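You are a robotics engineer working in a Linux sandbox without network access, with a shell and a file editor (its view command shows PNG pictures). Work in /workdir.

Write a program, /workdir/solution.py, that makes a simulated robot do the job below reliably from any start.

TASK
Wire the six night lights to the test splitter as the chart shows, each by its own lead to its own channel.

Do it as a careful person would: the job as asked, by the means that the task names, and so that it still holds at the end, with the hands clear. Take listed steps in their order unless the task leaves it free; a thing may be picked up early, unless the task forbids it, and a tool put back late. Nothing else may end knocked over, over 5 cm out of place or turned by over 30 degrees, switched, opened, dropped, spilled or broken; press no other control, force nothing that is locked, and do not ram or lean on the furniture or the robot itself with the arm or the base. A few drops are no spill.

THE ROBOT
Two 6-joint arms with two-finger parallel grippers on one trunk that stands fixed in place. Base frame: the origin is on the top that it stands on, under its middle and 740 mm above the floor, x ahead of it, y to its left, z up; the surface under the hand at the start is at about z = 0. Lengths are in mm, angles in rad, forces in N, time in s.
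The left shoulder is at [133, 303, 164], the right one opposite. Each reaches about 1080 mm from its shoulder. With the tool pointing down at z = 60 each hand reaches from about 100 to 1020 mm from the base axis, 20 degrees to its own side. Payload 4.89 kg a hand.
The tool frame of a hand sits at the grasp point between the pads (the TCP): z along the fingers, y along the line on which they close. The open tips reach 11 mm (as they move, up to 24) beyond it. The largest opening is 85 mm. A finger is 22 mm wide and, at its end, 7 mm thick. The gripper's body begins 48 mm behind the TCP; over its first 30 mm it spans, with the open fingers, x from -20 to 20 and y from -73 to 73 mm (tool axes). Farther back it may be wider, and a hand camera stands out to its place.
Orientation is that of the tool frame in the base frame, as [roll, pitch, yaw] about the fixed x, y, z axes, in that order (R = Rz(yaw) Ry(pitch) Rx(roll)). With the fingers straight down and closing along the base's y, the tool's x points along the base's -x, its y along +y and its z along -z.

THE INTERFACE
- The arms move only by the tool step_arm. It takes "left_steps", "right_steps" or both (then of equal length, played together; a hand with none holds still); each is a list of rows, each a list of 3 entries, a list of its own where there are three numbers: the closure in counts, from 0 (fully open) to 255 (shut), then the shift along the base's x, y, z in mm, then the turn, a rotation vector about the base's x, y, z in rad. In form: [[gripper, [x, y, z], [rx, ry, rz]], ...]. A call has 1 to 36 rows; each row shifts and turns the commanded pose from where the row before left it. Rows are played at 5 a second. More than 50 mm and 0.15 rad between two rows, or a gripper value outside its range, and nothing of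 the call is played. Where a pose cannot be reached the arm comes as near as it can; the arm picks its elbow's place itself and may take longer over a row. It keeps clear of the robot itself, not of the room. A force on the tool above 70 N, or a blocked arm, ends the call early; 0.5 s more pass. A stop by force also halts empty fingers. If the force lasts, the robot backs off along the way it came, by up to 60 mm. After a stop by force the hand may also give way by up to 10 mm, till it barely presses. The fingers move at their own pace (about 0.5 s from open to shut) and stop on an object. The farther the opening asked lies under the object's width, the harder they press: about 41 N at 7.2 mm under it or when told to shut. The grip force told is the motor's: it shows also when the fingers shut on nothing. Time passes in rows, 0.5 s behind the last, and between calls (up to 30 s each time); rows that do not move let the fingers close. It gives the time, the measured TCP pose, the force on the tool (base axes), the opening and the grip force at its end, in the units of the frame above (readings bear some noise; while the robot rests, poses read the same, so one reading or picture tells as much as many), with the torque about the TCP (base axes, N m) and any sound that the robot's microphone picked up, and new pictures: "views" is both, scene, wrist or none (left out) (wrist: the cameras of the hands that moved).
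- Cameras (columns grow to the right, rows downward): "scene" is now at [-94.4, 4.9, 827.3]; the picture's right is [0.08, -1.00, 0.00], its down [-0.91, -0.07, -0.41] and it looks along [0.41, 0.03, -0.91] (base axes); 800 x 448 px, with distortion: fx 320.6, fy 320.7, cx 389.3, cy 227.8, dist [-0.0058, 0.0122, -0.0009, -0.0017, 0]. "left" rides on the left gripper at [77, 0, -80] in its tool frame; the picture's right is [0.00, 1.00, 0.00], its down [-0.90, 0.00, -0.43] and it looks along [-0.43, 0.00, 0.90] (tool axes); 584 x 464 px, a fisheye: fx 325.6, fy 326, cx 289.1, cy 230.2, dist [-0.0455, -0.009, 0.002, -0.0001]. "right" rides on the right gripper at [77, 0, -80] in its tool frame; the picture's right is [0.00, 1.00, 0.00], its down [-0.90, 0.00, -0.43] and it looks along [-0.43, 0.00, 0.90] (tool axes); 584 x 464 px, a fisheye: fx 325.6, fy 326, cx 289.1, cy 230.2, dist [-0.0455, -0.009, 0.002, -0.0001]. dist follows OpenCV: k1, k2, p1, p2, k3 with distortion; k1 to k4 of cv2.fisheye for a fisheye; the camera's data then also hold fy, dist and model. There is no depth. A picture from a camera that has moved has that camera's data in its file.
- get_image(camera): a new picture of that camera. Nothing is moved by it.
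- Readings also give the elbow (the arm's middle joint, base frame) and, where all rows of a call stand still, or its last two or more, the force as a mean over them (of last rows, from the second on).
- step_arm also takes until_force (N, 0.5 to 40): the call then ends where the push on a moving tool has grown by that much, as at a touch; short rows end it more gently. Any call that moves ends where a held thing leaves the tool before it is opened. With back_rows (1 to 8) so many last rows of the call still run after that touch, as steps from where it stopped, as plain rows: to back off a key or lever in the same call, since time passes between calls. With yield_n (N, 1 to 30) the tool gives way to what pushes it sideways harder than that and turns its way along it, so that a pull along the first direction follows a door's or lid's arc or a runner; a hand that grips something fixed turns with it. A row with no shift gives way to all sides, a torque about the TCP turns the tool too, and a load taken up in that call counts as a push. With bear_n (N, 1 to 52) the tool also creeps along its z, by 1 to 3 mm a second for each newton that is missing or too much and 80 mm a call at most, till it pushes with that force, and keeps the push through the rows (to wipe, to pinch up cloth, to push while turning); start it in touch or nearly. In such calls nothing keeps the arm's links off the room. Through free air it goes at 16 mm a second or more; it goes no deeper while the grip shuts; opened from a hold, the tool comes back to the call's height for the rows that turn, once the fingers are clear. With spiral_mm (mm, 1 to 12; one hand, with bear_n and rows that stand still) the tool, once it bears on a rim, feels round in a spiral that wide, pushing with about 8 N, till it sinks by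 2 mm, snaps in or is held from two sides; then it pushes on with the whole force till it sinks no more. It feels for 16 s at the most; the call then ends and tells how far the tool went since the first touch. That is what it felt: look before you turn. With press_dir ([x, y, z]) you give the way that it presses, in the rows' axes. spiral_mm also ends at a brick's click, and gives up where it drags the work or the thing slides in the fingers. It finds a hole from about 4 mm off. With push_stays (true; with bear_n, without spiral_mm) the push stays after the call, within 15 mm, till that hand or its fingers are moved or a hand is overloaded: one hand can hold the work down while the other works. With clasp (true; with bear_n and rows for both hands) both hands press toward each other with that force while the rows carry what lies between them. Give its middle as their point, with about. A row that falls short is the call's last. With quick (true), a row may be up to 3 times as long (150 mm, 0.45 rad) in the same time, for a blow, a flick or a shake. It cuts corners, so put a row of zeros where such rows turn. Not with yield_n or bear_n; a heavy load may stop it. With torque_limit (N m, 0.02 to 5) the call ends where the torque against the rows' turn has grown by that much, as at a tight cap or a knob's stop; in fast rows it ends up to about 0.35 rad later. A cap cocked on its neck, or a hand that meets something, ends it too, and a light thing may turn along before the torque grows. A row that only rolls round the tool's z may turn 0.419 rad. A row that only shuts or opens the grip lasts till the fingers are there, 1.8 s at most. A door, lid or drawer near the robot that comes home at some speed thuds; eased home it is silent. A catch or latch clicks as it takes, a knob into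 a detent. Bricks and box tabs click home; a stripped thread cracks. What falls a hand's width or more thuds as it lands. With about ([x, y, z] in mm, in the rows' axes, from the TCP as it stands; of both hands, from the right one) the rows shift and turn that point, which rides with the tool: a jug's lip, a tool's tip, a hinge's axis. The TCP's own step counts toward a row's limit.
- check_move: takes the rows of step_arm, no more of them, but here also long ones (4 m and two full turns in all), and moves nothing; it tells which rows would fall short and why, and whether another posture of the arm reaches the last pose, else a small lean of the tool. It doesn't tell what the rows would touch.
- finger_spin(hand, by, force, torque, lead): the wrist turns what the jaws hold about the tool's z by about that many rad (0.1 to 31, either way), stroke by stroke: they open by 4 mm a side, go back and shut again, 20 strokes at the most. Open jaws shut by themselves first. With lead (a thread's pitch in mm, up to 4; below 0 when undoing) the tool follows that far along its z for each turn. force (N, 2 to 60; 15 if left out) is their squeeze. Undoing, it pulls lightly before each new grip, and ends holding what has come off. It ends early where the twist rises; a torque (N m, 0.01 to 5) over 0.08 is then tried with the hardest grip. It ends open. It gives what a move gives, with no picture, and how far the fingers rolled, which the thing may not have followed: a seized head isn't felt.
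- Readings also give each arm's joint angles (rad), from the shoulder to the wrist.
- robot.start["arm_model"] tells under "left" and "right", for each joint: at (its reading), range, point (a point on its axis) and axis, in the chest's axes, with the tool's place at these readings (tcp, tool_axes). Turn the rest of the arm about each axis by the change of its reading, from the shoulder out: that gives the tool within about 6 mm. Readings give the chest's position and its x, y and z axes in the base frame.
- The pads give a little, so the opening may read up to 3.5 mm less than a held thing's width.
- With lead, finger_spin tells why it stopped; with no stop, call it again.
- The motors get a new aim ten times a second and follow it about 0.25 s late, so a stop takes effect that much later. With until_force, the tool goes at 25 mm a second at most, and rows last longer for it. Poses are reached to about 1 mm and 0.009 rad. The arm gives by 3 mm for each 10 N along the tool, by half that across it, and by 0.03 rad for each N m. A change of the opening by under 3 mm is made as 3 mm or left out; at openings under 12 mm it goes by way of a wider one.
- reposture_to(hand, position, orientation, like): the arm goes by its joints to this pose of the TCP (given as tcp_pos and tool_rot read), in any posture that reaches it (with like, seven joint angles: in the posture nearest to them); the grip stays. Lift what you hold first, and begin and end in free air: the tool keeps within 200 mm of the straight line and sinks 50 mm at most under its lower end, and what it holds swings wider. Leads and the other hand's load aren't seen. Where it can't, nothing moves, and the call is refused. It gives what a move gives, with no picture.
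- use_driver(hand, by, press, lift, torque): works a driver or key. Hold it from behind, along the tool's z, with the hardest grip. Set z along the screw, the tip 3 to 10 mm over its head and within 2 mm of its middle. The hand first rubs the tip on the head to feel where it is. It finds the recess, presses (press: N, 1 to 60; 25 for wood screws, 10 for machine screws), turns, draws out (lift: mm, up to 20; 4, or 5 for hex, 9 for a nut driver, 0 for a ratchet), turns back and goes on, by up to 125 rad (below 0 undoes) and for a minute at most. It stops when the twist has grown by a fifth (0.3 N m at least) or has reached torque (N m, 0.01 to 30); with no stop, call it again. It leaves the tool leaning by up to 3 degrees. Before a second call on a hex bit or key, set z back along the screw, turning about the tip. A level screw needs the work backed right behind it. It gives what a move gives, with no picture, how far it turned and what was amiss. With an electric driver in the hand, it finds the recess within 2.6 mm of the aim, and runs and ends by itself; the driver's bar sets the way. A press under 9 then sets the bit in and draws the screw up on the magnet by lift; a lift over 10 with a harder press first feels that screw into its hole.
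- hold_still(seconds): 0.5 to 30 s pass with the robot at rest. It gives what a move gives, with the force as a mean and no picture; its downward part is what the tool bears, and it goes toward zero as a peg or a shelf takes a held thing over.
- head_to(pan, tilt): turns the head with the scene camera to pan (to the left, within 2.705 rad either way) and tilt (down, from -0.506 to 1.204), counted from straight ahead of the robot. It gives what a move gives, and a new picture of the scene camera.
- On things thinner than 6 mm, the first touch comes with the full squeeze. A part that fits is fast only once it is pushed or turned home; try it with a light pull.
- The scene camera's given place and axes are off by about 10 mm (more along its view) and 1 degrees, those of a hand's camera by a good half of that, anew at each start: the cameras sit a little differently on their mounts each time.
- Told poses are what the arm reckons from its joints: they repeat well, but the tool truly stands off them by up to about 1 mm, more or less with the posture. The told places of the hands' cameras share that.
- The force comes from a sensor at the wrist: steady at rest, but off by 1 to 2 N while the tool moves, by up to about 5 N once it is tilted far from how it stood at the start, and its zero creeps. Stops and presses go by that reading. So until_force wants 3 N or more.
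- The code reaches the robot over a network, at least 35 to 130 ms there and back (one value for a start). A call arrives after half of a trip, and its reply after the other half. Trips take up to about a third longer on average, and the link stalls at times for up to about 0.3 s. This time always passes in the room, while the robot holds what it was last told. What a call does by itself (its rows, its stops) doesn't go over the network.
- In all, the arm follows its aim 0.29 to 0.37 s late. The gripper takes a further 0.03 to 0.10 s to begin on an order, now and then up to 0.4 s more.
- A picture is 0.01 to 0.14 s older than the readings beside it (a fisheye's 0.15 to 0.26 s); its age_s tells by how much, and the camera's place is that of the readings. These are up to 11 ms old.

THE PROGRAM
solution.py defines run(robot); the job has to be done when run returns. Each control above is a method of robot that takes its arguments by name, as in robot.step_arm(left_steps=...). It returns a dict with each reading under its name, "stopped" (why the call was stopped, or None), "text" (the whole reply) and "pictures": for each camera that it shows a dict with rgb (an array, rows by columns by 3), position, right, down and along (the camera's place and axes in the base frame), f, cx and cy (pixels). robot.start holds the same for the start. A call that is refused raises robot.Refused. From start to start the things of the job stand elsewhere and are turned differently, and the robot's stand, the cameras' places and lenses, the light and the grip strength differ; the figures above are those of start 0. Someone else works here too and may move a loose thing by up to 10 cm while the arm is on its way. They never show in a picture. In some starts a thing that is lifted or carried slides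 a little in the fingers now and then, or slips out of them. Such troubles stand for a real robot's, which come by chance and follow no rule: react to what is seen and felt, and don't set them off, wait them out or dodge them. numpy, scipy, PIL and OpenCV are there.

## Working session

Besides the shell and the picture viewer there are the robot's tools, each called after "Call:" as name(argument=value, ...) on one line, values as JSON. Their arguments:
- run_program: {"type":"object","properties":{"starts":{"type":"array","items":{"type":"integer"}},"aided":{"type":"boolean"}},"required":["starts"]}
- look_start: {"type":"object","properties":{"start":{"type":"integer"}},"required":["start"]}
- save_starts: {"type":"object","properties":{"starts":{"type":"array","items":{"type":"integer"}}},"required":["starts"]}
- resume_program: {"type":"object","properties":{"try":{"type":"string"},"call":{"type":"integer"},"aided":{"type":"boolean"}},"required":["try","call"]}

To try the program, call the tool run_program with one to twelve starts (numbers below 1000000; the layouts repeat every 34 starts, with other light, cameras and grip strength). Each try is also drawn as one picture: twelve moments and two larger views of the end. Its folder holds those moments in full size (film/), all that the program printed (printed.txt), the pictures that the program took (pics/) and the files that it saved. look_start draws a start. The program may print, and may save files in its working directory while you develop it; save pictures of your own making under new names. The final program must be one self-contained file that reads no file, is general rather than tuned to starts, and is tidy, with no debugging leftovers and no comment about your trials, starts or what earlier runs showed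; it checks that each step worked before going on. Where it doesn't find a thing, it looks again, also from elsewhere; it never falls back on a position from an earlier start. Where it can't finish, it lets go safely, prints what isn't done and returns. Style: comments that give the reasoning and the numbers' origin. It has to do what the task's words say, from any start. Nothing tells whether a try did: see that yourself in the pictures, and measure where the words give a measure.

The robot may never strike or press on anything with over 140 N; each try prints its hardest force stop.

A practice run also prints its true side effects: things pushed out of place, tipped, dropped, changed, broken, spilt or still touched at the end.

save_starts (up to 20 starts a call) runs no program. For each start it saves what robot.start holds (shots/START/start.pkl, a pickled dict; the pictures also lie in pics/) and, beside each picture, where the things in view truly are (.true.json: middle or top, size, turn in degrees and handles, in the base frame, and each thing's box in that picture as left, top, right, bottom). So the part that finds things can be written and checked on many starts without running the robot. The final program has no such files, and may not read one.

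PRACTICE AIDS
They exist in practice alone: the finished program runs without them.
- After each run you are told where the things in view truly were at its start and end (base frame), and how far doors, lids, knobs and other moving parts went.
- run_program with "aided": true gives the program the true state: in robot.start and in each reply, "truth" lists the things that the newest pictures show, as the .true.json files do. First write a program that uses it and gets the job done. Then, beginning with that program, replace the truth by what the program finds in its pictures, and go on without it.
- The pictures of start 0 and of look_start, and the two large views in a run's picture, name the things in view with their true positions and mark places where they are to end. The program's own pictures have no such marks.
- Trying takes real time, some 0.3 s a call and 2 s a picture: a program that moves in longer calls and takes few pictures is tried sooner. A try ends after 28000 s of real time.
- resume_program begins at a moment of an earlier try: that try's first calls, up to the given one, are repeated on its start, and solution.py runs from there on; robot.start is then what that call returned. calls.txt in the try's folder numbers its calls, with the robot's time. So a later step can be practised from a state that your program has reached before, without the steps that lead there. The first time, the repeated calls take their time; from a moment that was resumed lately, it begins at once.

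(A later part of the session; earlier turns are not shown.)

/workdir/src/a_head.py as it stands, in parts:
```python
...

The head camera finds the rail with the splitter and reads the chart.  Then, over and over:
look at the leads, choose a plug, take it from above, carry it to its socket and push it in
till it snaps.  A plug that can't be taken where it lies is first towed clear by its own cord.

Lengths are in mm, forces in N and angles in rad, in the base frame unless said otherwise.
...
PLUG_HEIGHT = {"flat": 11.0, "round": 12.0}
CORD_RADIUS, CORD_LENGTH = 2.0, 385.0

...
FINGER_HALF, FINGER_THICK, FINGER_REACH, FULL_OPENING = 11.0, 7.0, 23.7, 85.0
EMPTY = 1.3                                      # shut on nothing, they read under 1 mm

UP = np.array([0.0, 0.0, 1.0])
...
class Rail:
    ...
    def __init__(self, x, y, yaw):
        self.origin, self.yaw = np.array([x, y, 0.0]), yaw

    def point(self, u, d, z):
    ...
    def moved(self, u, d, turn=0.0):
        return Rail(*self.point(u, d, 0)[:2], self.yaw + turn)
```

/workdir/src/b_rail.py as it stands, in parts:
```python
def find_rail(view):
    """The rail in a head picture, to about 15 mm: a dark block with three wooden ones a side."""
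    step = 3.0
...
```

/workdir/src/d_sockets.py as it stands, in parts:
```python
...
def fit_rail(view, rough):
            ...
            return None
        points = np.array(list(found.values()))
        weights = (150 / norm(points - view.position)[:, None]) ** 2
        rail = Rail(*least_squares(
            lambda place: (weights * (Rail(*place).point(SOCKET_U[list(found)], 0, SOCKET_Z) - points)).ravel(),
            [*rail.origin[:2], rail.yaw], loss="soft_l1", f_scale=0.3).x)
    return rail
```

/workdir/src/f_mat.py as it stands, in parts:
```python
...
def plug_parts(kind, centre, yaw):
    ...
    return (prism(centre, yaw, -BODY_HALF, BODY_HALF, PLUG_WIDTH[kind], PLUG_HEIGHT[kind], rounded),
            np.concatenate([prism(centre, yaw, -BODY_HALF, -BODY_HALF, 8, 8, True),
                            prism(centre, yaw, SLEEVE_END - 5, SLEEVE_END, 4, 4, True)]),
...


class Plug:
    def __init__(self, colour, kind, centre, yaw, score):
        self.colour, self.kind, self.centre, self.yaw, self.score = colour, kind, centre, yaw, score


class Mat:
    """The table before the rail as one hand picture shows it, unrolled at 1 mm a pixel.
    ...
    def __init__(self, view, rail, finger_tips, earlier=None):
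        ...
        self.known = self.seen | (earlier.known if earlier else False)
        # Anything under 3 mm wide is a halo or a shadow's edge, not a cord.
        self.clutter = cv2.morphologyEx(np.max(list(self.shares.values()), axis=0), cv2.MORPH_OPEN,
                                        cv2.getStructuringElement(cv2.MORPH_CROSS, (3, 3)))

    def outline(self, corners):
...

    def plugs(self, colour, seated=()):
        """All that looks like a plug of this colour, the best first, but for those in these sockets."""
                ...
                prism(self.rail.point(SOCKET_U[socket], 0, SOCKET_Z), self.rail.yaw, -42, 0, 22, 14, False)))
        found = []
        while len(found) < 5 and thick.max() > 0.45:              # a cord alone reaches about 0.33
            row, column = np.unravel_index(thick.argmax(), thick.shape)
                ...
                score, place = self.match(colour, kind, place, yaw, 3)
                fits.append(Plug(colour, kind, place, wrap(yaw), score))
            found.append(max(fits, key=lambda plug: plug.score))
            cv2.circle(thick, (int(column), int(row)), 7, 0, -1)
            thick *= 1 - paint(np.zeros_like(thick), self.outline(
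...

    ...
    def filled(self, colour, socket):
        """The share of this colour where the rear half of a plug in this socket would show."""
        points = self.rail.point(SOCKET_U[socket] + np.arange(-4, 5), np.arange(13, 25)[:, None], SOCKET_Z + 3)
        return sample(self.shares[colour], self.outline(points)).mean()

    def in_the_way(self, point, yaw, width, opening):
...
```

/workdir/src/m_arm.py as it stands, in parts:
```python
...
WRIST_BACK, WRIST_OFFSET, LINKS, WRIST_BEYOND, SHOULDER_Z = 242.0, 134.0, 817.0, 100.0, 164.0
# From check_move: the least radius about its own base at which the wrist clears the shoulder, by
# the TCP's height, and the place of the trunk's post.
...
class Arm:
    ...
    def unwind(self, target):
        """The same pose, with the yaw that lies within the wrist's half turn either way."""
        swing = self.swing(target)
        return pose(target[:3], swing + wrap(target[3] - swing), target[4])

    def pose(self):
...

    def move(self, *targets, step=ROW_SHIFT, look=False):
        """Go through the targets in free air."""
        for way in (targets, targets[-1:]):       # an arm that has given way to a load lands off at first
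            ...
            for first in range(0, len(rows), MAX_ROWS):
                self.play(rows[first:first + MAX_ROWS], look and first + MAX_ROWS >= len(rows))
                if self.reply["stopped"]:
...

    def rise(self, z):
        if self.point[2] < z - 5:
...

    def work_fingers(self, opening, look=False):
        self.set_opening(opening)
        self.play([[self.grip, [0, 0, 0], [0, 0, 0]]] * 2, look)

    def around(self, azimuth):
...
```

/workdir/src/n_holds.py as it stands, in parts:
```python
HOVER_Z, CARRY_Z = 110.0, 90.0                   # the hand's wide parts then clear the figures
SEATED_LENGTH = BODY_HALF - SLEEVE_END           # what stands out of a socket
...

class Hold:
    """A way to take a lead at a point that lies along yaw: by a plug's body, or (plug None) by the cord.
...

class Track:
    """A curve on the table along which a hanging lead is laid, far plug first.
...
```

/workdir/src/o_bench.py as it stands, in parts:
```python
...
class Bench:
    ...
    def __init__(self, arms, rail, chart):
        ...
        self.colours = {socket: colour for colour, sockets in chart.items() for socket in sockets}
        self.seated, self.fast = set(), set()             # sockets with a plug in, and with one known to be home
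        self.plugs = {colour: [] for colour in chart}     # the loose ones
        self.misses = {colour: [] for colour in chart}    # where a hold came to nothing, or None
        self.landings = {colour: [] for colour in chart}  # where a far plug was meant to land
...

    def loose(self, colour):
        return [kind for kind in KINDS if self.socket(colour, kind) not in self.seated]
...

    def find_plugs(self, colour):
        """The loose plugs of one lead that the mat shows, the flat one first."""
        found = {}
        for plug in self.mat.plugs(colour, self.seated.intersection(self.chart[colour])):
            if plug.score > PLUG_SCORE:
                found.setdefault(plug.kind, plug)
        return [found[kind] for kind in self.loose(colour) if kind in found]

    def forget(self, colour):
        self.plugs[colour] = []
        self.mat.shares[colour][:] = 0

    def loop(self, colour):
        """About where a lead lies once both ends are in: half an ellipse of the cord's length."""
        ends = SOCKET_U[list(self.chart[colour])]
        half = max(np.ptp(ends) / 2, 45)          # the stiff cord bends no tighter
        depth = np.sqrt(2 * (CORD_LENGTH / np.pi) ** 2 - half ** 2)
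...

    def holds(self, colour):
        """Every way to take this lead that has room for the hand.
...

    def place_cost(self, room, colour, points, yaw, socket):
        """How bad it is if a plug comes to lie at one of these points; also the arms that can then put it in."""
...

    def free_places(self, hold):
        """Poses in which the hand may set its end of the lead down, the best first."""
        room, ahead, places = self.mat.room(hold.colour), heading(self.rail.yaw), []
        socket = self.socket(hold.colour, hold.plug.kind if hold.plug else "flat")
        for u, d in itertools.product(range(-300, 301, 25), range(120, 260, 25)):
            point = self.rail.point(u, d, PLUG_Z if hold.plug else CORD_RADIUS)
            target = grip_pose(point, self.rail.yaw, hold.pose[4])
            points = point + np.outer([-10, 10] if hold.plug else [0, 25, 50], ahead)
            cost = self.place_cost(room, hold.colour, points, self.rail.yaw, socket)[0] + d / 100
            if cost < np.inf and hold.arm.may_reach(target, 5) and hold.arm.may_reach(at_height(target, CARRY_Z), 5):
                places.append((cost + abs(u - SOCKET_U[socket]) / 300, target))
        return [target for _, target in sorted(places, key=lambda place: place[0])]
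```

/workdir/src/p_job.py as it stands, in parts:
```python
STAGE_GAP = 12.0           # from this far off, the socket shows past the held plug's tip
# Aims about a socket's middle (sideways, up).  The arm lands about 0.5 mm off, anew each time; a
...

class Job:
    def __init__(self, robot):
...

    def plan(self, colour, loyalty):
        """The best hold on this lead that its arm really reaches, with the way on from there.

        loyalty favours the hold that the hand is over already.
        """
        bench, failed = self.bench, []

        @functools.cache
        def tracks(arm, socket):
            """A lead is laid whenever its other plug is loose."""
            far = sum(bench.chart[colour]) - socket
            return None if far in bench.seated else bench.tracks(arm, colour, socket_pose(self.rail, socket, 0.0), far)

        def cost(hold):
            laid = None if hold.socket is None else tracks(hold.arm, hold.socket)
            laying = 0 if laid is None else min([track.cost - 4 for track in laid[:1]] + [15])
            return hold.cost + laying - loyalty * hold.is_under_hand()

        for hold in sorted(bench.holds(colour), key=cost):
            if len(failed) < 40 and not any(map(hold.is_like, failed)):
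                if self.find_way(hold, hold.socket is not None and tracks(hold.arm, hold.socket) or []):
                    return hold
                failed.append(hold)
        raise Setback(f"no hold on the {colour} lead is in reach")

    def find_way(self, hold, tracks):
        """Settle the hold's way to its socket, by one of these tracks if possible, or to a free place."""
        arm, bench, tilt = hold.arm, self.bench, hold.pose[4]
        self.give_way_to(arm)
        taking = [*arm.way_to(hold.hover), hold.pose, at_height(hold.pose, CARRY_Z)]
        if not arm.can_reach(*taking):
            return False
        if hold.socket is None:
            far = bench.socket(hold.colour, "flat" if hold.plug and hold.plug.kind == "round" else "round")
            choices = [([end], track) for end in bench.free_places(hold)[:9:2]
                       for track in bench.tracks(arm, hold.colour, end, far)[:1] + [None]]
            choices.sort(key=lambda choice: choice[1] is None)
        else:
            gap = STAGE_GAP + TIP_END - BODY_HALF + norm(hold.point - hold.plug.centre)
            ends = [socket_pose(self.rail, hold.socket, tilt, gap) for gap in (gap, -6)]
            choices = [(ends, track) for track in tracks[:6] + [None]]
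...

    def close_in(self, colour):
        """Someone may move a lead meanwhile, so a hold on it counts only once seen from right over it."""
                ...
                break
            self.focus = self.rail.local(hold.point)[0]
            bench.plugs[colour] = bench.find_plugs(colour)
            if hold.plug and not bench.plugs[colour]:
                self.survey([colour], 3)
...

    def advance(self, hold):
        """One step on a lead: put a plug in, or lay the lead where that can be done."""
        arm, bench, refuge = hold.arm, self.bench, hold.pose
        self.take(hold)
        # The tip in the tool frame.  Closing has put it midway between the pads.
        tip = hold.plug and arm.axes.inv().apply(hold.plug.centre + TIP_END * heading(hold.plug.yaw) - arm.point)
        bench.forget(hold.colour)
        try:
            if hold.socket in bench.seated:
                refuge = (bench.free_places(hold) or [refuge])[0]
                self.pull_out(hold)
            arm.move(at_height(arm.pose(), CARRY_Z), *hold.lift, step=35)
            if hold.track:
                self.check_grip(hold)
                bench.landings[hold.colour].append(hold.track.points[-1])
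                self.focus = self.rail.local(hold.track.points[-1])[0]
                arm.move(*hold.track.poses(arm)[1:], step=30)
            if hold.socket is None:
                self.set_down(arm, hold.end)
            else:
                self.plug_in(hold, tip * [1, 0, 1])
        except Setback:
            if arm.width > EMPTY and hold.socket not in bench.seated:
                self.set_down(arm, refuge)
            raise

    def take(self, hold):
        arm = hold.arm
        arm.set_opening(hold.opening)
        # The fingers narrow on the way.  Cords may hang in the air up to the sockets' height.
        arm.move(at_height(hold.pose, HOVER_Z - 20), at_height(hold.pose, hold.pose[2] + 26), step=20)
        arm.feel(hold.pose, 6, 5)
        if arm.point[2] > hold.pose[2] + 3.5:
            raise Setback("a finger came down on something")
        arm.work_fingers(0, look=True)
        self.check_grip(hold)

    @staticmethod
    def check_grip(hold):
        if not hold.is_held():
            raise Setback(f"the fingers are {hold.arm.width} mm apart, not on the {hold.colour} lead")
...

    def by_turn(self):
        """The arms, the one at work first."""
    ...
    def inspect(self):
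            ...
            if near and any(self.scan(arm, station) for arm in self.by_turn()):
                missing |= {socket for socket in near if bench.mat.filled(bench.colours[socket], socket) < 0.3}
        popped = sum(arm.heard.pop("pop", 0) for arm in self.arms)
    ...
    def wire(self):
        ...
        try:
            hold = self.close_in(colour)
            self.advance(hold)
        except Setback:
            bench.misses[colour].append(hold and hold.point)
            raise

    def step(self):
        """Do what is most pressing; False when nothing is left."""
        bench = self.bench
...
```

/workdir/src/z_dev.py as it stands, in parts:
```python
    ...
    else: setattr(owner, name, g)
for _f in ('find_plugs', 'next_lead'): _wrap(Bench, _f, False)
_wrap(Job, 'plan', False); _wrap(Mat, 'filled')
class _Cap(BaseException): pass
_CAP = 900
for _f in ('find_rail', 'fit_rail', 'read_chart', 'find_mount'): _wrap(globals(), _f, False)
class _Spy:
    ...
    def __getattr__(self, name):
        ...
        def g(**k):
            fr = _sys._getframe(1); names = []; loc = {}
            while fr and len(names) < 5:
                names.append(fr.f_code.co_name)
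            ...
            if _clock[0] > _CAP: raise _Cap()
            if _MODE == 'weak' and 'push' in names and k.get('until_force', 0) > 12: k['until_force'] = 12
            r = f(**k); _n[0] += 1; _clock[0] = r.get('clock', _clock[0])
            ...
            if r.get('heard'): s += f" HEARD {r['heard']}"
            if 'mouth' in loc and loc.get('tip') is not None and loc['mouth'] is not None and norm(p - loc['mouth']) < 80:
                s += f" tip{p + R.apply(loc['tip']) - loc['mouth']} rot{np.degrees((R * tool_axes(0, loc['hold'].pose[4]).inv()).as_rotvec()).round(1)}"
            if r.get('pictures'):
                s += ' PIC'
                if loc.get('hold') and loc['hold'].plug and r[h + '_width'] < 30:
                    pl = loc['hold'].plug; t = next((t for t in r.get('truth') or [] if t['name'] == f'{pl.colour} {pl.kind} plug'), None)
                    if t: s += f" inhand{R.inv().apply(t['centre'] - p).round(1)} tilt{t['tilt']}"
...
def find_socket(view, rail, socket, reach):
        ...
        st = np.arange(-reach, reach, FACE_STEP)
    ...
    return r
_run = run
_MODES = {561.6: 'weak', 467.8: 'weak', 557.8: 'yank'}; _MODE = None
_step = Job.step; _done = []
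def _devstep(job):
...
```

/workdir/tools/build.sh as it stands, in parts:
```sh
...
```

```bash
cd /workdir && python3 - <<'EOF'
import re
def sub(path, old, new):
    s=open(path).read()
    assert s.count(old)==1,(path,old[:60],s.count(old))
    open(path,'w').write(s.replace(old,new))

A='src/a_head.py'
sub(A,'''The head camera finds the rail with the splitter and reads the chart.  Then, over and over:
look at the leads, choose a plug, take it from above, carry it to its socket and push it in
till it snaps.  A plug that can't be taken where it lies is first towed clear by its own cord.
''','''The head camera finds the rail with the splitter and reads the chart.  Then, lead by lead, a hand
takes one plug, lifts the lead clear of the heap, lays it out again so that the other plug lands
in the open, and pushes the held plug in till it snaps.  The other plug follows.  Where no plug
can go straight to its socket, the lead is first moved by a plug or by its cord.  At the end all
twelve sockets are looked at once more.
''')
sub(A,'''CORD_RADIUS, CORD_LENGTH = 2.0, 385.0''','''SLEEVE_WIDTH, CORD_RADIUS, CORD_LENGTH = 8.0, 2.0, 385.0''')
sub(A,'''        self.origin, self.yaw = np.array([x, y, 0.0]), yaw
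''','''        self.origin, self.yaw, self.sightings = np.array([x, y, 0.0]), yaw, {}
''')
sub(A,'''        return Rail(*self.point(u, d, 0)[:2], self.yaw + turn)
''','''        return Rail(*self.point(u, d, 0)[:2], self.yaw + turn)

    def settle(self, sightings):
        """Fit the rail to all sockets seen so far; new ones come as {socket: (place, its likely error)}."""
        self.sightings.update(sightings)
        places, errors = map(np.array, zip(*self.sightings.values()))
        along = SOCKET_U[list(self.sightings)]
        *self.origin[:2], self.yaw = least_squares(
            lambda trial: ((Rail(*trial).point(along, 0, SOCKET_Z) - places) / errors[:, None]).ravel(),
            [*self.origin[:2], self.yaw], loss="soft_l1").x
''')
sub('src/b_rail.py','to about 15 mm:','to within 50 mm:')
sub('src/d_sockets.py','''        points = np.array(list(found.values()))
        weights = (150 / norm(points - view.position)[:, None]) ** 2
        rail = Rail(*least_squares(
            lambda place: (weights * (Rail(*place).point(SOCKET_U[list(found)], 0, SOCKET_Z) - points)).ravel(),
            [*rail.origin[:2], rail.yaw], loss="soft_l1", f_scale=0.3).x)
''','''        # Far sockets are smaller in the picture and also seen more aslant.
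        rail.settle({socket: (point, 0.3 * (norm(point - view.position) / 150) ** 2)
                     for socket, point in found.items()})
''')

F='src/f_mat.py'
sub(F,'''prism(centre, yaw, -BODY_HALF, -BODY_HALF, 8, 8, True),''','''prism(centre, yaw, -BODY_HALF, -BODY_HALF, SLEEVE_WIDTH, SLEEVE_WIDTH, True),''')
sub(F,'''class Plug:
    def __init__(self, colour, kind, centre, yaw, score):
        self.colour, self.kind, self.centre, self.yaw, self.score = colour, kind, centre, yaw, score
''','''class Plug:
    """score tells how well its outline fits; flatness, how much better as a flat plug than as a round one."""

    def __init__(self, kind, centre, yaw, score=1.0):
        self.kind, self.centre, self.yaw, self.score, self.flatness = kind, centre, yaw, score, 0.0
''')
sub(F,'''        # Anything under 3 mm wide is a halo or a shadow's edge, not a cord.
        self.clutter = cv2.morphologyEx(np.max(list(self.shares.values()), axis=0), cv2.MORPH_OPEN,
                                        cv2.getStructuringElement(cv2.MORPH_CROSS, (3, 3)))
''','''        # Anything under 3 mm wide or 70 square mm is a halo, a speck or a shadow's edge, not a cord.
        clutter = cv2.morphologyEx(np.max(list(self.shares.values()), axis=0), cv2.MORPH_OPEN,
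                                   cv2.getStructuringElement(cv2.MORPH_CROSS, (3, 3)))
        parts, _ = ndimage.label(clutter > 0.3, np.ones((3, 3)))
        self.clutter = clutter * (np.bincount(parts.ravel())[parts] > 70)
''')
sub(F,'''                fits.append(Plug(colour, kind, place, wrap(yaw), score))
            found.append(max(fits, key=lambda plug: plug.score))
''','''                fits.append(Plug(kind, place, wrap(yaw), score))
            found.append(max(fits, key=lambda plug: plug.score))
            found[-1].flatness = fits[0].score - fits[1].score
''')
sub(F,'''        """The share of this colour where the rear half of a plug in this socket would show."""
        points = self.rail.point(SOCKET_U[socket] + np.arange(-4, 5), np.arange(13, 25)[:, None], SOCKET_Z + 3)
        return sample(self.shares[colour], self.outline(points)).mean()
''','''        """Whether this colour shows where the sleeve of a plug in this socket would.

        The bodies stand so close that a black one is hard to tell from the shade between them.
        """
        points = self.rail.point(SOCKET_U[socket] + np.arange(-5, 6), np.arange(30, 44)[:, None], SOCKET_Z)
        return sample(self.shares[colour], self.outline(points)).max(1).mean() > 0.6
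''')

M='src/m_arm.py'
sub(M,'''# From check_move: the least''','''WRIST_TURN = np.radians(173)                     # either way; the last joint ends at 175 degrees
GIVE = 0.45               # mm that hand and plug give way, at most, for each newton of a level push
# From check_move: the least''')
sub(M,'''        """The same pose, with the yaw that lies within the wrist's half turn either way."""
        swing = self.swing(target)
        return pose(target[:3], swing + wrap(target[3] - swing), target[4])
''','''        """The same pose, with the nearest yaw that lies within the wrist's turn."""
        swing = self.swing(target)
        return pose(target[:3], swing + np.clip(wrap(target[3] - swing), -WRIST_TURN, WRIST_TURN), target[4])
''')
sub(M,'''    def move(self, *targets, step=ROW_SHIFT, look=False):
        """Go through the targets in free air."""''','''    def move(self, *targets, step=ROW_SHIFT, look=False, **options):
        """Go through the targets in free air."""''')
sub(M,'''look and first + MAX_ROWS >= len(rows))''','''look and first + MAX_ROWS >= len(rows), **options)''')
sub(M,'''    def rise(self, z):''','''    def push(self, yaw, slack, force, **options):
        """Push along yaw, through slack mm of free way and on till the force is there."""
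        self.feel(self.shifted((slack + GIVE * force + 2) * heading(yaw)), force, 1.5, **options)

    def rise(self, z):''')
EOF
```

```text
(no output)
```

```bash
cd /workdir && python3 - <<'EOF'
def sub(path, old, new):
    s=open(path).read()
    assert s.count(old)==1,(path,old[:60],s.count(old))
    open(path,'w').write(s.replace(old,new))
def between(path, a, b, new):
    s=open(path).read()
    i=s.index(a);j=s.index(b,i) if b else len(s)
    open(path,'w').write(s[:i]+new+s[j:])

F='src/f_mat.py'
between(F,'    def plugs(self, colour, seated=()):','        found = []\n        while len(found) < 5','''    def plugs(self, colour):
        """All that looks like a plug of this colour, the best first."""
        thick = cv2.GaussianBlur(self.shares[colour], (0, 0), 5.0)
''')

N='src/n_holds.py'
sub(N,'''HOVER_Z, CARRY_Z = 110.0, 90.0                   # the hand's wide parts then clear the figures''',
'''HOVER_Z, CARRY_Z, ARRIVAL_Z = 110.0, 90.0, 80.0  # the hand's wide parts then clear the figures''')
between(N,'class Hold:','class Track:','''class Spot:
    """A place to close the fingers on a lead that runs along yaw there.

    It is on a plug's body or (plug None) on the cord; kind names the nearer end.  Each finger
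    comes down with this gap beside it.
    """

    def __init__(self, kind, plug, point, yaw, gap, cost):
        self.kind, self.plug, self.point, self.yaw, self.cost = kind, plug, point, yaw, cost
        self.width = PLUG_WIDTH[kind] if plug else 2 * CORD_RADIUS
        self.opening = self.width + 2 * gap


class Hold:
    """A way for one arm to take a lead at a spot, and to go on from there.

    socket is where the plug can go without a change of grip, if anywhere.  The hand goes by the
    poses of lift and then, if it lays the lead along a track, by those of the track, to end.  At
    origin it can always put the lead back.
    """

    def __init__(self, arm, colour, spot, tilt):
        self.arm, self.colour, self.spot, self.tilt, self.socket = arm, colour, spot, tilt, None
        self.lift, self.track, self.end, self.tip = [], None, None, None
        self.cost = spot.cost + 5 * abs(tilt) + 2 * arm.parked
        self.pose = self.origin = grip_pose(spot.point, spot.yaw, tilt)
        # A leaning hand looks from along its fingers, so that the plug stays in the picture's middle.
        way_up = UP - np.tan(tilt) * heading(spot.yaw)
        self.hover = pose(self.pose[:3] + (HOVER_Z - self.pose[2]) * way_up, spot.yaw, tilt)

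    def is_like(self, other):
        return (self.arm is other.arm and self.tilt == other.tilt and norm(self.spot.point - other.spot.point) < 20
                and abs(wrap(self.spot.yaw - other.spot.yaw)) < 0.6)

    def is_under_hand(self):
        here = self.arm.pose()
        return norm(here[:3] - self.hover[:3]) < 25 and abs(wrap(here[3] - self.hover[3])) < 0.4

    def check(self):
        """A plug reads true to 0.5 mm, so a flat one on its edge, 11 mm, doesn't pass for a round one."""
        width = self.arm.width
        if not (abs(width - self.spot.width) < 0.8 if self.spot.plug else EMPTY < width < SLEEVE_WIDTH + 0.6):
            raise Setback(f"the fingers are {width} mm apart, not square on the {self.colour} lead")

    def note_tip(self):
        """Where the held plug's tip is in the tool frame.  Closing has put it midway between the pads."""
        plug, arm = self.spot.plug, self.arm
        self.tip = arm.axes.inv().apply(plug.centre + TIP_END * heading(plug.yaw) - arm.point) * [1, 0, 1]

    def tip_at(self, point, yaw):
        return pose(point - tool_axes(yaw, self.tilt).apply(self.tip), yaw, self.tilt)


''')

O='src/o_bench.py'
sub(O,'''        self.seated, self.fast = set(), set()             # sockets with a plug in, and with one known to be home
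''','''        self.feet = np.array([TRUNK] + [arm.base for arm in arms])
        # Sockets with a plug in; those where it was heard to snap; those where nothing has cast doubt on that.
        self.seated, self.snapped, self.fast = set(), set(), set()
''')
sub(O,'''# where a hold came to nothing, or None''','''# where a hold brought no plug in, or None''')
sub(O,'''    def loose(self, colour):''','''    def far_socket(self, socket):
        """The socket for the other end of the same lead."""
        return sum(self.chart[self.colours[socket]]) - socket

    def note_plug(self, socket, snapped):
        for known in (self.seated, self.snapped, self.fast) if snapped else (self.seated,):
            known.add(socket)

    def note_empty(self, socket):
        for known in (self.seated, self.snapped, self.fast):
            known.discard(socket)

    def loose(self, colour):''')
between(O,'    def find_plugs(self, colour):','    def forget','''    def find_plugs(self, colour):
        """The loose plugs of one lead that the mat shows, the flat one first.

        The robot's feet have black and white parts, and a seated plug shows up to 30 mm off its place.
        """
        kinds = self.loose(colour)
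        seated = self.rail.point(SOCKET_U[list(self.seated.intersection(self.chart[colour]))], BODY_HALF, PLUG_Z)
        found = [plug for plug in self.mat.plugs(colour) if plug.score > PLUG_SCORE
                 and all(norm(self.feet - plug.centre) > 110) and all(norm(seated - plug.centre) > 40)]
        found = sorted(found[:len(kinds)], key=lambda plug: -plug.flatness)
        if len(found) == len(kinds):              # a flat plug in shade or on its edge would pass for round
            for plug, kind in zip(found, kinds):
                plug.kind = kind
        return found

''')
between(O,'    def holds(self, colour):','    def place_cost','''    def spots(self, colour):
        """Where the fingers might take this lead as it lies.  One with an end in isn't taken by the cord."""
        plugs = self.plugs[colour]
        spots = [Spot(plug.kind, plug, plug.centre + shift * heading(plug.yaw), plug.yaw, gap, 0.4 * rank + 0.45 * tight)
                 for plug in plugs for rank, shift in enumerate(GRIP_SHIFTS) for tight, gap in enumerate(GRIP_GAPS)]
        for point, yaw in [] if colour in self.begun() else self.mat.strands(colour):
            # Best is the cord just behind a plug, facing it.  The grip may kink it, which tips a flat plug over.
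            near = min(plugs, key=lambda plug: norm(plug.centre - point), default=Plug("round", point + 200 * UP, 0))
            cost = 20 + abs(norm(near.centre - point) - 45) / 20 + 4 * (near.kind == "flat")
            spots += [Spot(near.kind, None, point, facing, 5.0, cost + 4 * ((near.centre - point) @ heading(facing) < 0))
                      for facing in (yaw, yaw + np.pi)]
        return spots

    def holds(self, colour):
        """Every way to take this lead that has room for the hand.

        The flat plug goes in first, as the far plug may roll over while it is laid, which does no harm
        to a round one.  As a last resort a seated plug is pulled out and the lead laid again.
        """
        holds = [self.seated_hold(arm, socket, tilt)
                 for socket, arm, tilt in itertools.product(self.seated & set(self.chart[colour]), self.arms, TILTS)
                 if serves(arm, self.rail, socket, tilt)]
        # A fingertip may graze a cord, and tread on one (90 square mm) only when much else has failed.
        allowed = 12 + 15 * len(self.misses[colour] + self.landings[colour][1:])
        for spot in self.spots(colour):
            covered = self.mat.in_the_way(spot.point, spot.yaw, spot.width, spot.opening)
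            round_first = spot.kind == "round" and colour not in self.begun()
            for arm, tilt in itertools.product(self.arms, TILTS) if covered <= allowed else ():
                hold = Hold(arm, colour, spot, tilt)
                if spot.plug and serves(arm, self.rail, self.socket(colour, spot.kind), tilt):
                    hold.socket = self.socket(colour, spot.kind)
                if (arm.may_reach(hold.pose) and arm.may_reach(hold.hover)
                        and is_clear(self.rail, self.seated, hold.pose, spot.opening)
                        and is_clear(self.rail, self.seated, hold.hover, FULL_OPENING)):
                    hold.cost += 0.1 * covered + (10 + 3 * round_first if hold.socket is None else 12 * round_first)
                    holds.append(hold)
        for hold in holds:
            repeats = sum(miss is not None and norm(miss - hold.spot.point) < 25 for miss in self.misses[colour])
            hold.cost += 2.5 * repeats ** 2
        return holds

    def seated_hold(self, arm, socket, tilt=0.0, by_sleeve=False):
        """The hold on a plug that stands in its socket, with an opening that the next plug leaves room for."""
        kind, yaw = KINDS[socket >= len(PORT_U)], self.rail.yaw
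        at = functools.partial(self.rail.point, SOCKET_U[socket])
        if by_sleeve:                             # the pads begin 4 mm behind the body, and open wider than it
            spot = Spot(kind, None, at(2 * BODY_HALF + 4 + FINGER_HALF, SOCKET_Z), yaw, 9.0, 0)
        else:
            spot = Spot(kind, Plug(kind, at(BODY_HALF, SOCKET_Z), yaw), at(BODY_HALF - GRIP_SHIFTS[0], SOCKET_Z),
                        yaw, min(GRIP_GAPS), 14)
        hold = Hold(arm, self.colours[socket], spot, tilt)
        hold.socket, hold.origin = socket, grip_pose(at(100, PLUG_Z), yaw, tilt)
        return hold

    def pull_limit(self, colour):
        """A free lead drags with under 2 N.  One that stays hooked is pulled harder each time."""
        return min(6 + 3 * len(self.misses[colour]), 18)

''')
between(O,'    def free_places(self, hold):',None,'''    def free_places(self, hold):
        """Poses in which the hand may set its end of the lead down, the best first."""
        room, ahead, places = self.mat.room(hold.colour), heading(self.rail.yaw), []
        socket = self.socket(hold.colour, hold.spot.kind)
        far = self.far_socket(socket)
        for u, d in itertools.product(range(-300, 301, 25), range(120, 260, 25)):
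            point = self.rail.point(u, d, PLUG_Z if hold.spot.plug else CORD_RADIUS)
            target = grip_pose(point, self.rail.yaw, hold.tilt)
            points = point + np.outer([-10, 10] if hold.spot.plug else [0, 25, 50], ahead)
            cost = self.place_cost(room, hold.colour, points, self.rail.yaw, socket)[0] + d / 100
            taut = far in self.seated and np.hypot(u - SOCKET_U[far], d - SEATED_LENGTH) > TAUT_SPAN
            if cost < np.inf and not taut and all(hold.arm.may_reach(at_height(target, z), 5) for z in (target[2], CARRY_Z)):
                places.append((cost + abs(u - SOCKET_U[socket]) / 300, target))
        return [target for _, target in sorted(places, key=lambda place: place[0])]


''')

P='src/p_job.py'
between(P,'STAGE_GAP = 12.0','class Job:','''STAGE_GAPS = (12.0, 24.0)  # from this far off, the socket shows past the held plug's tip
# Aims about a socket's middle (sideways, up).  The arm lands about 0.5 mm off, anew each time; a flat
# plug finds its way from 1 mm sideways and 1.5 mm in height; one that lay on a cord points up or down.
SEARCH = ((0, 0), (0, 0), (0, 1.8), (0, -1.8), (1.2, 0), (-1.2, 0), (0, 3.6), (0, -3.6), (0, 5.4), (0, -5.4))
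FIRMEST = 40               # the most that until_force takes; the stop comes some 5 N later
MAX_STEPS = 80             # twelve do the job if nothing is in the way


''')
between(P,'    def plan(self, colour, loyalty):','    def close_in','''    def plan(self, colour, loyalty):
        """The best hold on this lead that its arm really reaches, with the way on from there.

        loyalty favours the hold that the hand is over already.
        """
        bench, failed = self.bench, []

        @functools.cache
        def tracks(arm, socket):
            """A lead is laid whenever its other plug is loose."""
            far = bench.far_socket(socket)
            return None if far in bench.seated else bench.tracks(arm, colour, socket_pose(self.rail, socket, 0.0), far)

        def laying(arm, socket):
            laid = tracks(arm, socket)
            return 0 if laid is None else min([track.cost - 4 for track in laid[:1]] + [15])

        def cost(hold):
            """A lead that is only moved now still has to be laid later, by either arm."""
            layers, socket = self.arms if hold.socket is None else [hold.arm], bench.socket(colour, hold.spot.kind)
            return hold.cost + min(laying(arm, socket) for arm in layers) - loyalty * hold.is_under_hand()

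        for hold in sorted(bench.holds(colour), key=cost):
            if len(failed) < 40 and not any(map(hold.is_like, failed)):
                if self.find_way(hold, hold.socket is not None and tracks(hold.arm, hold.socket) or []):
                    return hold
                failed.append(hold)
        raise Setback(f"no hold on the {colour} lead is in reach")

    def find_way(self, hold, tracks):
        """Settle the hold's way to its socket, by one of these tracks if possible, or to a free place."""
        arm, bench, spot = hold.arm, self.bench, hold.spot
        self.give_way_to(arm)
        taking = [*arm.way_to(hold.hover), hold.pose, at_height(hold.pose, CARRY_Z)]
        if not arm.can_reach(*taking):
            return False
        if hold.socket is None:
            far, ends = bench.far_socket(bench.socket(hold.colour, spot.kind)), bench.free_places(hold)[:9:2]
            choices = [([end], track) for end in ends if far not in bench.seated
                       for track in bench.tracks(arm, hold.colour, end, far)[:1]] + [([end], None) for end in ends]
        else:
            gap = STAGE_GAPS[0] + TIP_END - BODY_HALF + norm(spot.point - spot.plug.centre)
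            ends = [socket_pose(self.rail, hold.socket, hold.tilt, gap) for gap in (gap, -6)]
            choices = [(ends, track) for track in tracks[:6] + [None]]
        for ends, track in choices:
            arrival = at_height(ends[0], ARRIVAL_Z)
            if track:
                lift = [arm.within_reach(at_height(hold.pose, z)) for z in (220, 350, HANG_Z)] + track.poses(arm)[:1]
            else:                                 # a leaning hand passes its own base best upright
                middle = (arm.unwind(taking[-1]) + arm.unwind(arrival)) / 2
                lift = [arm.within_reach(middle * [1, 1, 1, 1, 0])] if hold.tilt else []
            if arm.can_reach(*taking, *lift, *(track.poses(arm)[2::2] if track else []), arrival, *ends):
                hold.lift, hold.track, hold.end = lift, track, ends[-1]
                return True
        return False

''')
sub(P,'self.focus = self.rail.local(hold.point)[0]','self.focus = self.rail.local(hold.spot.point)[0]')
sub(P,'if hold.plug and not bench.plugs[colour]:','if hold.spot.plug and not bench.plugs[colour]:')
between(P,'    def advance(self, hold):','    def by_turn','''    def advance(self, hold):
        """One step on a lead: put a plug in, or lay the lead where that can be done."""
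        arm, bench = hold.arm, self.bench
        self.take(hold)
        if not hold.spot.plug or arm.width < SLEEVE_WIDTH + 1:    # a plug that sits askew is taken to a free place
            hold.check()
        bench.forget(hold.colour)
        try:
            hold.check()
            if hold.socket is not None:
                hold.note_tip()
            if hold.socket in bench.seated:
                self.pull_out(hold)
            self.carry(hold, at_height(arm.pose(), CARRY_Z), *hold.lift)
            if hold.track:
                hold.check()
                bench.landings[hold.colour].append(hold.track.points[-1])
                self.focus = self.rail.local(hold.track.points[-1])[0]
                arm.move(*hold.track.poses(arm)[1:], step=30)
            if hold.socket is None:
                self.set_down(hold, hold.end)
            else:
                self.plug_in(hold)
        except Setback:
            if arm.is_shut() and arm.width > EMPTY and hold.socket not in bench.seated:
                self.set_down(hold)
            raise

    @staticmethod
    def take(hold):
        arm = hold.arm
        arm.set_opening(hold.spot.opening)
        # The fingers narrow on the way.  Cords may hang in the air up to the sockets' height.
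        arm.move(at_height(hold.pose, CARRY_Z), at_height(hold.pose, hold.pose[2] + 26), step=20)
        arm.feel(hold.pose, 6, 5)
        if arm.point[2] > hold.pose[2] + 3.5:
            raise Setback("a finger came down on something")
        arm.work_fingers(0)

    def carry(self, hold, *targets):
        """Move with a lead in hand, and stop if it is caught on another."""
        hold.arm.move(*targets, step=35, until_force=self.bench.pull_limit(hold.colour))

    def pull_out(self, hold):
        arm, pops = hold.arm, hold.arm.heard["pop"]
        self.bench.fast.discard(hold.socket)
        arm.move(arm.shifted(-20 * heading(self.rail.yaw)), step=5)
        if arm.width < MORE_THAN_CORD:
            raise Setback("the fingers slid off a seated plug")
        self.bench.note_empty(hold.socket)
        arm.heard["pop"] = pops

    def set_down(self, hold, target=None):
        """Lay the held end at the target or a free place; if the cord holds the hand back, where it came from."""
        arm = hold.arm
        if target is None:
            target = (self.bench.free_places(hold) or [hold.origin])[0]
        try:
            self.carry(hold, at_height(arm.pose(), max(arm.point[2], ARRIVAL_Z)), at_height(target, ARRIVAL_Z))
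        except Setback:
            target = hold.origin
            arm.move(at_height(target, min(arm.point[2], ARRIVAL_Z)), step=20)
        arm.move(at_height(target, target[2] + 20), step=35)
        arm.feel(target, 5, 5)
        self.let_go(arm)

    @staticmethod
    def let_go(arm):
        """Open by 2.5 mm a side, which the next plug in the splitter leaves room for, and rise."""
        if arm.is_shut():
            arm.work_fingers(max(arm.width + 5.5, 14))
        arm.rise(HOVER_Z)

    def sight_socket(self, hold):
        """Bring the held plug before its socket and tell where the mouth is, as seen from there."""
        arm, rail = hold.arm, self.rail
        mouth = rail.point(SOCKET_U[hold.socket], 0, SOCKET_Z)
        stages = [hold.tip_at(mouth - gap * heading(rail.yaw), rail.yaw) for gap in STAGE_GAPS]
        # Coming straight down close to the face, the fingers stay inside the neighbours' cords.
        self.carry(hold, at_height(stages[0], ARRIVAL_Z))
        hold.check()
        for stage, gap in zip(stages, STAGE_GAPS):
            if arm.feel(stage, 8, 5, look=True) and arm.point[2] > stage[2] + 3:
                raise Setback("something lies before the socket")
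            seen = find_socket(arm.view(), rail, hold.socket, gap / 2)
            if seen is not None:
                rail.settle({hold.socket: (seen, 0.1)})
                return seen
        return mouth

    def plug_in(self, hold):
        """Push the held plug in till it snaps, and let go.  If it won't go in, the hand ends clear of the socket."""
        arm, mouth = hold.arm, self.sight_socket(hold)
        yaw, ahead, snaps = self.rail.yaw, heading(self.rail.yaw), arm.heard["snap"]

        def depth():
            return (arm.point + arm.axes.apply(hold.tip) - mouth) @ ahead

        def push(force, **options):
            arm.push(yaw, max(TIP_END - BODY_HALF - depth(), 0), force, **options)
            return arm.heard["snap"] > snaps

        def is_in_mouth():
            """The socket then keeps the tip from moving sideways."""
            before = arm.pose()
            caught = arm.feel(arm.shifted(3 * beside(yaw)), 4, 0.6)
            arm.move(before)
            return caught

        for side, up in SEARCH:
            hold.check()
            aim = hold.tip_at(mouth + side * beside(yaw) + up * UP - 5 * ahead, yaw)
            if arm.feel(aim, 6, 3):               # a finger has met the next plug's shoulder: go over it
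                arm.move(arm.shifted(-2 * ahead), arm.shifted(10 * UP - 2 * ahead), at_height(aim, aim[2] + 10), step=8)
                arm.feel(aim, 8, 3)
            # Giving way sideways finds the mouth, but under a hard push it would cock the plug.
            home = push(12, yield_n=2) or push(19) or depth() > 1.5 and push(27)
            if home or depth() > 0 and is_in_mouth():
                self.bench.note_plug(hold.socket, home or push(FIRMEST))
                self.inspected = False
                self.let_go(arm)
                return
            arm.move(arm.shifted(-max(depth() + 8, 2) * ahead), step=8)
        raise Setback(f"the {hold.colour} {hold.spot.kind} plug didn't go in")

    def press_home(self, socket):
        """Take a plug in doubt by its sleeve, which tells if it is there, and push on its shoulders."""
        bench = self.bench
        self.presses[socket] += 1
        holds = [bench.seated_hold(arm, socket, by_sleeve=True) for arm in self.by_turn() if serves(arm, self.rail, socket)]
        hold = next((hold for hold in holds if self.look_from(hold.arm, hold.hover)), None)
        if hold is None:
            raise Setback("a plug in doubt is out of reach")
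        arm, snaps = hold.arm, hold.arm.heard["snap"]
        self.take(hold)
        if arm.width < MORE_THAN_CORD:
            bench.note_empty(socket)
        else:
            arm.push(self.rail.yaw, TIP_END - BODY_HALF + 4, FIRMEST)
            bench.note_plug(socket, arm.heard["snap"] > snaps or socket in bench.snapped)
            if socket not in bench.fast:          # it is jammed: begin anew
                self.pull_out(hold)
                self.set_down(hold)
                return
        arm.work_fingers(hold.spot.opening)
        self.let_go(arm)

''')
sub(P,'if bench.mat.filled(bench.colours[socket], socket) < 0.3}','if not bench.mat.filled(bench.colours[socket], socket)}')
between(P,'        try:\n            hold = self.close_in(colour)','    def step(self):','''        try:
            hold = self.close_in(colour)
            self.advance(hold)
        finally:
            if hold is None or hold.socket not in bench.seated:
                bench.misses[colour].append(hold and hold.spot.point)

''')
M='src/m_arm.py'
sub(M,'''    def work_fingers(self, opening, look=False):
        self.set_opening(opening)
        self.play([[self.grip, [0, 0, 0], [0, 0, 0]]] * 2, look)
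''','''    def work_fingers(self, opening):
        self.set_opening(opening)
        self.play([[self.grip, [0, 0, 0], [0, 0, 0]]] * 2)

    def is_shut(self):
        return self.grip == 255
''')
sub('src/a_head.py','''EMPTY = 1.3                                      # shut on nothing, they read under 1 mm
''','''EMPTY, MORE_THAN_CORD = 1.2, 5.0                 # they read under 1 mm on nothing, 3 on a cord, 6 on a sleeve
''')
EOF
grep -n "hold.plug\|hold.point\|hold.opening\|is_held\|check_grip\|\.pose\[4\]" src/*.py
```

```text
src/z_dev.py:10:    if isinstance(x, Hold): return f"<{x.arm.hand} {x.colour} {x.plug.kind if x.plug else 'cord'} ->{x.socket} at {x.pose[:3].round(1)} yaw {np.degrees(x.pose[3]):.0f} tilt {np.degrees(x.pose[4]):.0f} open {x.opening} shift {(x.point-x.plug.centre)@heading(x.plug.yaw) if x.plug else 0:.1f} cost {x.cost:.1f}" + (f" land {x.track.points[-1][:2].round()} tc{x.track.cost:.1f}" if x.track else '') + '>'
src/z_dev.py:60:                s += f" tip{p + R.apply(loc['tip']) - loc['mouth']} rot{np.degrees((R * tool_axes(0, loc['hold'].pose[4]).inv()).as_rotvec()).round(1)}"
```

```bash
cd /workdir && python3 - <<'EOF'
def sub(path, old, new):
    s=open(path).read()
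    assert s.count(old)==1,(path,old[:60],s.count(old))
    open(path,'w').write(s.replace(old,new))
P='src/p_job.py'
sub(P,'''        finally:
            if hold is None or hold.socket not in bench.seated:
                bench.misses[colour].append(hold and hold.spot.point)
''','''        except Setback:
            bench.misses[colour].append(hold and hold.spot.point)
            raise
        if hold.socket is None:                   # moving a lead mustn't become a habit either
            bench.misses[colour].append(hold.spot.point)
''')
sub(P,'''        self.take(hold)
        if not hold.spot.plug or''','''        self.take(hold)
        bench.fast.discard(hold.socket)
        if not hold.spot.plug or''')
sub(P,'''        self.bench.fast.discard(hold.socket)
        arm.move(arm.shifted(-20''','''        arm.move(arm.shifted(-20''')
sub(P,'''                self.inspected = False
                self.let_go(arm)''','''                self.presses[hold.socket], self.inspected = 0, False
                self.let_go(arm)''')
Z='src/z_dev.py'
s=open(Z).read()
s=s.replace("{x.plug.kind if x.plug else 'cord'}","{x.spot.kind if x.spot.plug else 'cord-'+x.spot.kind}").replace("open {x.opening} shift {(x.point-x.plug.centre)@heading(x.plug.yaw) if x.plug else 0:.1f}","open {x.spot.opening} shift {(x.spot.point-x.spot.plug.centre)@heading(x.spot.yaw) if x.spot.plug else 0:.1f}")
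s=s.replace("for _f in ('find_plugs', 'next_lead'): _wrap(Bench, _f, False)","""_fp = Bench.find_plugs
def _fp2(b, colour):
    r = _fp(b, colour)
    for p in r: p.colour = colour
    return r
Bench.find_plugs = _fp2
for _f in ('find_plugs', 'next_lead'): _wrap(Bench, _f, False)""")
s=s.replace("if _MODE == 'weak' and 'push' in names and k.get('until_force', 0) > 12: k['until_force'] = 12","""if _MODE == 'weak' and 'push' in names and 'plug_in' in names and k.get('until_force', 0) > 8 and _n[0] < 130: k['until_force'] = 8
            if name == 'step_arm' and 'work_fingers' in names and 'take' in names: k['views'] = 'wrist'""")
s=s.replace("""            if 'mouth' in loc and loc.get('tip') is not None and loc['mouth'] is not None and norm(p - loc['mouth']) < 80:
                s += f" tip{p + R.apply(loc['tip']) - loc['mouth']} rot{np.degrees((R * tool_axes(0, loc['hold'].pose[4]).inv()).as_rotvec()).round(1)}\"""","""            if 'mouth' in loc and loc.get('hold') and loc['hold'].tip is not None and norm(p - loc['mouth']) < 80:
                s += f" tip{p + R.apply(loc['hold'].tip) - loc['mouth']} rot{np.degrees((R * tool_axes(0, loc['hold'].tilt).inv()).as_rotvec()).round(1)}\"""")
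s=s.replace("""if loc.get('hold') and loc['hold'].plug and r[h + '_width'] < 30:
                    pl = loc['hold'].plug; t = next((t for t in r.get('truth') or [] if t['name'] == f'{pl.colour} {pl.kind} plug'), None)""","""if loc.get('hold') and loc['hold'].spot.plug and r[h + '_width'] < 30:
                    pl = loc['hold']; t = next((t for t in r.get('truth') or [] if t['name'] == f'{pl.colour} {pl.spot.kind} plug'), None)""")
s=s.replace("len(names) < 5","len(names) < 6").replace("_CAP = 900","_CAP = 1400").replace("_CAP = 400 if _MODE == 'weak' else _CAP","pass")
s=s.replace("_MODES = {561.6: 'weak', 467.8: 'weak', 557.8: 'yank'}","_MODES = {561.6: 'weak', 557.8: 'yank'}")
s=s.replace("h = b.seated_hold(arm, s);","h = b.seated_hold(arm, s);")
s=s.replace("_wrap(Job, 'plan', False); _wrap(Mat, 'filled')","_wrap(Job, 'plan', False); _wrap(Mat, 'filled'); _wrap(Job, 'press_home')")
s=s.replace(".max()), 2))\n",".max()), 2), _fmt(rail))\n")
open(Z,'w').write(s)
EOF
tools/build.sh; cat tools/t_bench.py | head -40; awk 'length>120{print FILENAME": "FNR": "length}' src/[a-y]_*.py
```

```text
1507 solution.py
exec(open('/workdir/tools/lib.py').read())
from show import picmap
import re
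run=sys.argv[1]
t=open(f'/workdir/runs/{run}/log.txt').read()
rail=Rail(*map(float,re.findall(r'fit_rail +-> Rail\((.*?)\)',t)[-1].split(',')))
m=picmap(run)
n=[int(l.split()[0][1:]) for l in t.splitlines() if ' PIC' in l and ('overviews' in l or 'survey' in l)]
print(n[:4],[m[k] for k in n[:4]])
st=pickle.load(open(f'/workdir/shots/{run.split("start")[1]}/start.pkl','rb'))
class R: start=st
arms=[Arm(R,'left'),Arm(R,'right')]
chart={'blue':(0,8),'black':(1,6),'red':(2,7),'green':(3,11),'yellow':(4,9),'white':(5,10)}
b=Bench(arms,rail,chart)
for k in n[:2]:
    p=load(m[k]);h=m[k].split('_')[-1];pt,ax=toolpose(p)
    t0=time.time();b.mat=Mat(View(p,mount(run,h)),rail,pt+ax.apply([[11,43,11],[11,-43,11]]),b.mat);print('mat',time.time()-t0)
    t0=time.time()
    for c in chart: b.plugs[c]=b.find_plugs(c) or b.plugs[c]
    print('plugs',time.time()-t0,{c:[(p.kind,round(float(p.score),2)) for p in b.plugs[c]] for c in chart})
print(b.next_lead())
a=bgr(b.mat.view.colours(rail.point(MAT_U[None],MAT_D[:,None],6)))
for c in chart:
    t0=time.time();H=b.holds(c);t1=time.time()
    H.sort(key=lambda h:h.cost)
    print(c,len(H),round(t1-t0,2),[(h.arm.hand,h.plug and h.plug.kind,h.socket,round(h.cost,1)) for h in H[:3]])
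    for pt,yaw in b.mat.strands(c):
        q=cells(rail,np.array([pt-3*heading(yaw),pt+3*heading(yaw)]));cv2.line(a,*[tuple(map(int,x)) for x in q],(255,0,255),1)
    for arm in arms:
        if serves(arm,rail,chart[c][0]):
            t0=time.time();T=b.tracks(arm,c,socket_pose(rail,chart[c][0],0),chart[c][1]);print('   ',arm.hand,len(T),round(time.time()-t0,2),[round(x.cost,1) for x in T[:3]])
            if T: cv2.polylines(a,[cells(rail,T[0].points).astype(np.int32)],False,COL[c][::-1],1)
    if H:
        t0=time.time();print('    free',len(b.free_places(H[0])),round(time.time()-t0,2))
cv2.imwrite('v/m.png',cv2.resize(a[:,::-1],None,fx=1.4,fy=1.4))
src/e_chart.py: 42: 122
src/f_mat.py: 83: 121
src/f_mat.py: 99: 124
src/o_bench.py: 99: 121
src/o_bench.py: 105: 121
src/o_bench.py: 207: 125
src/p_job.py: 280: 124
```

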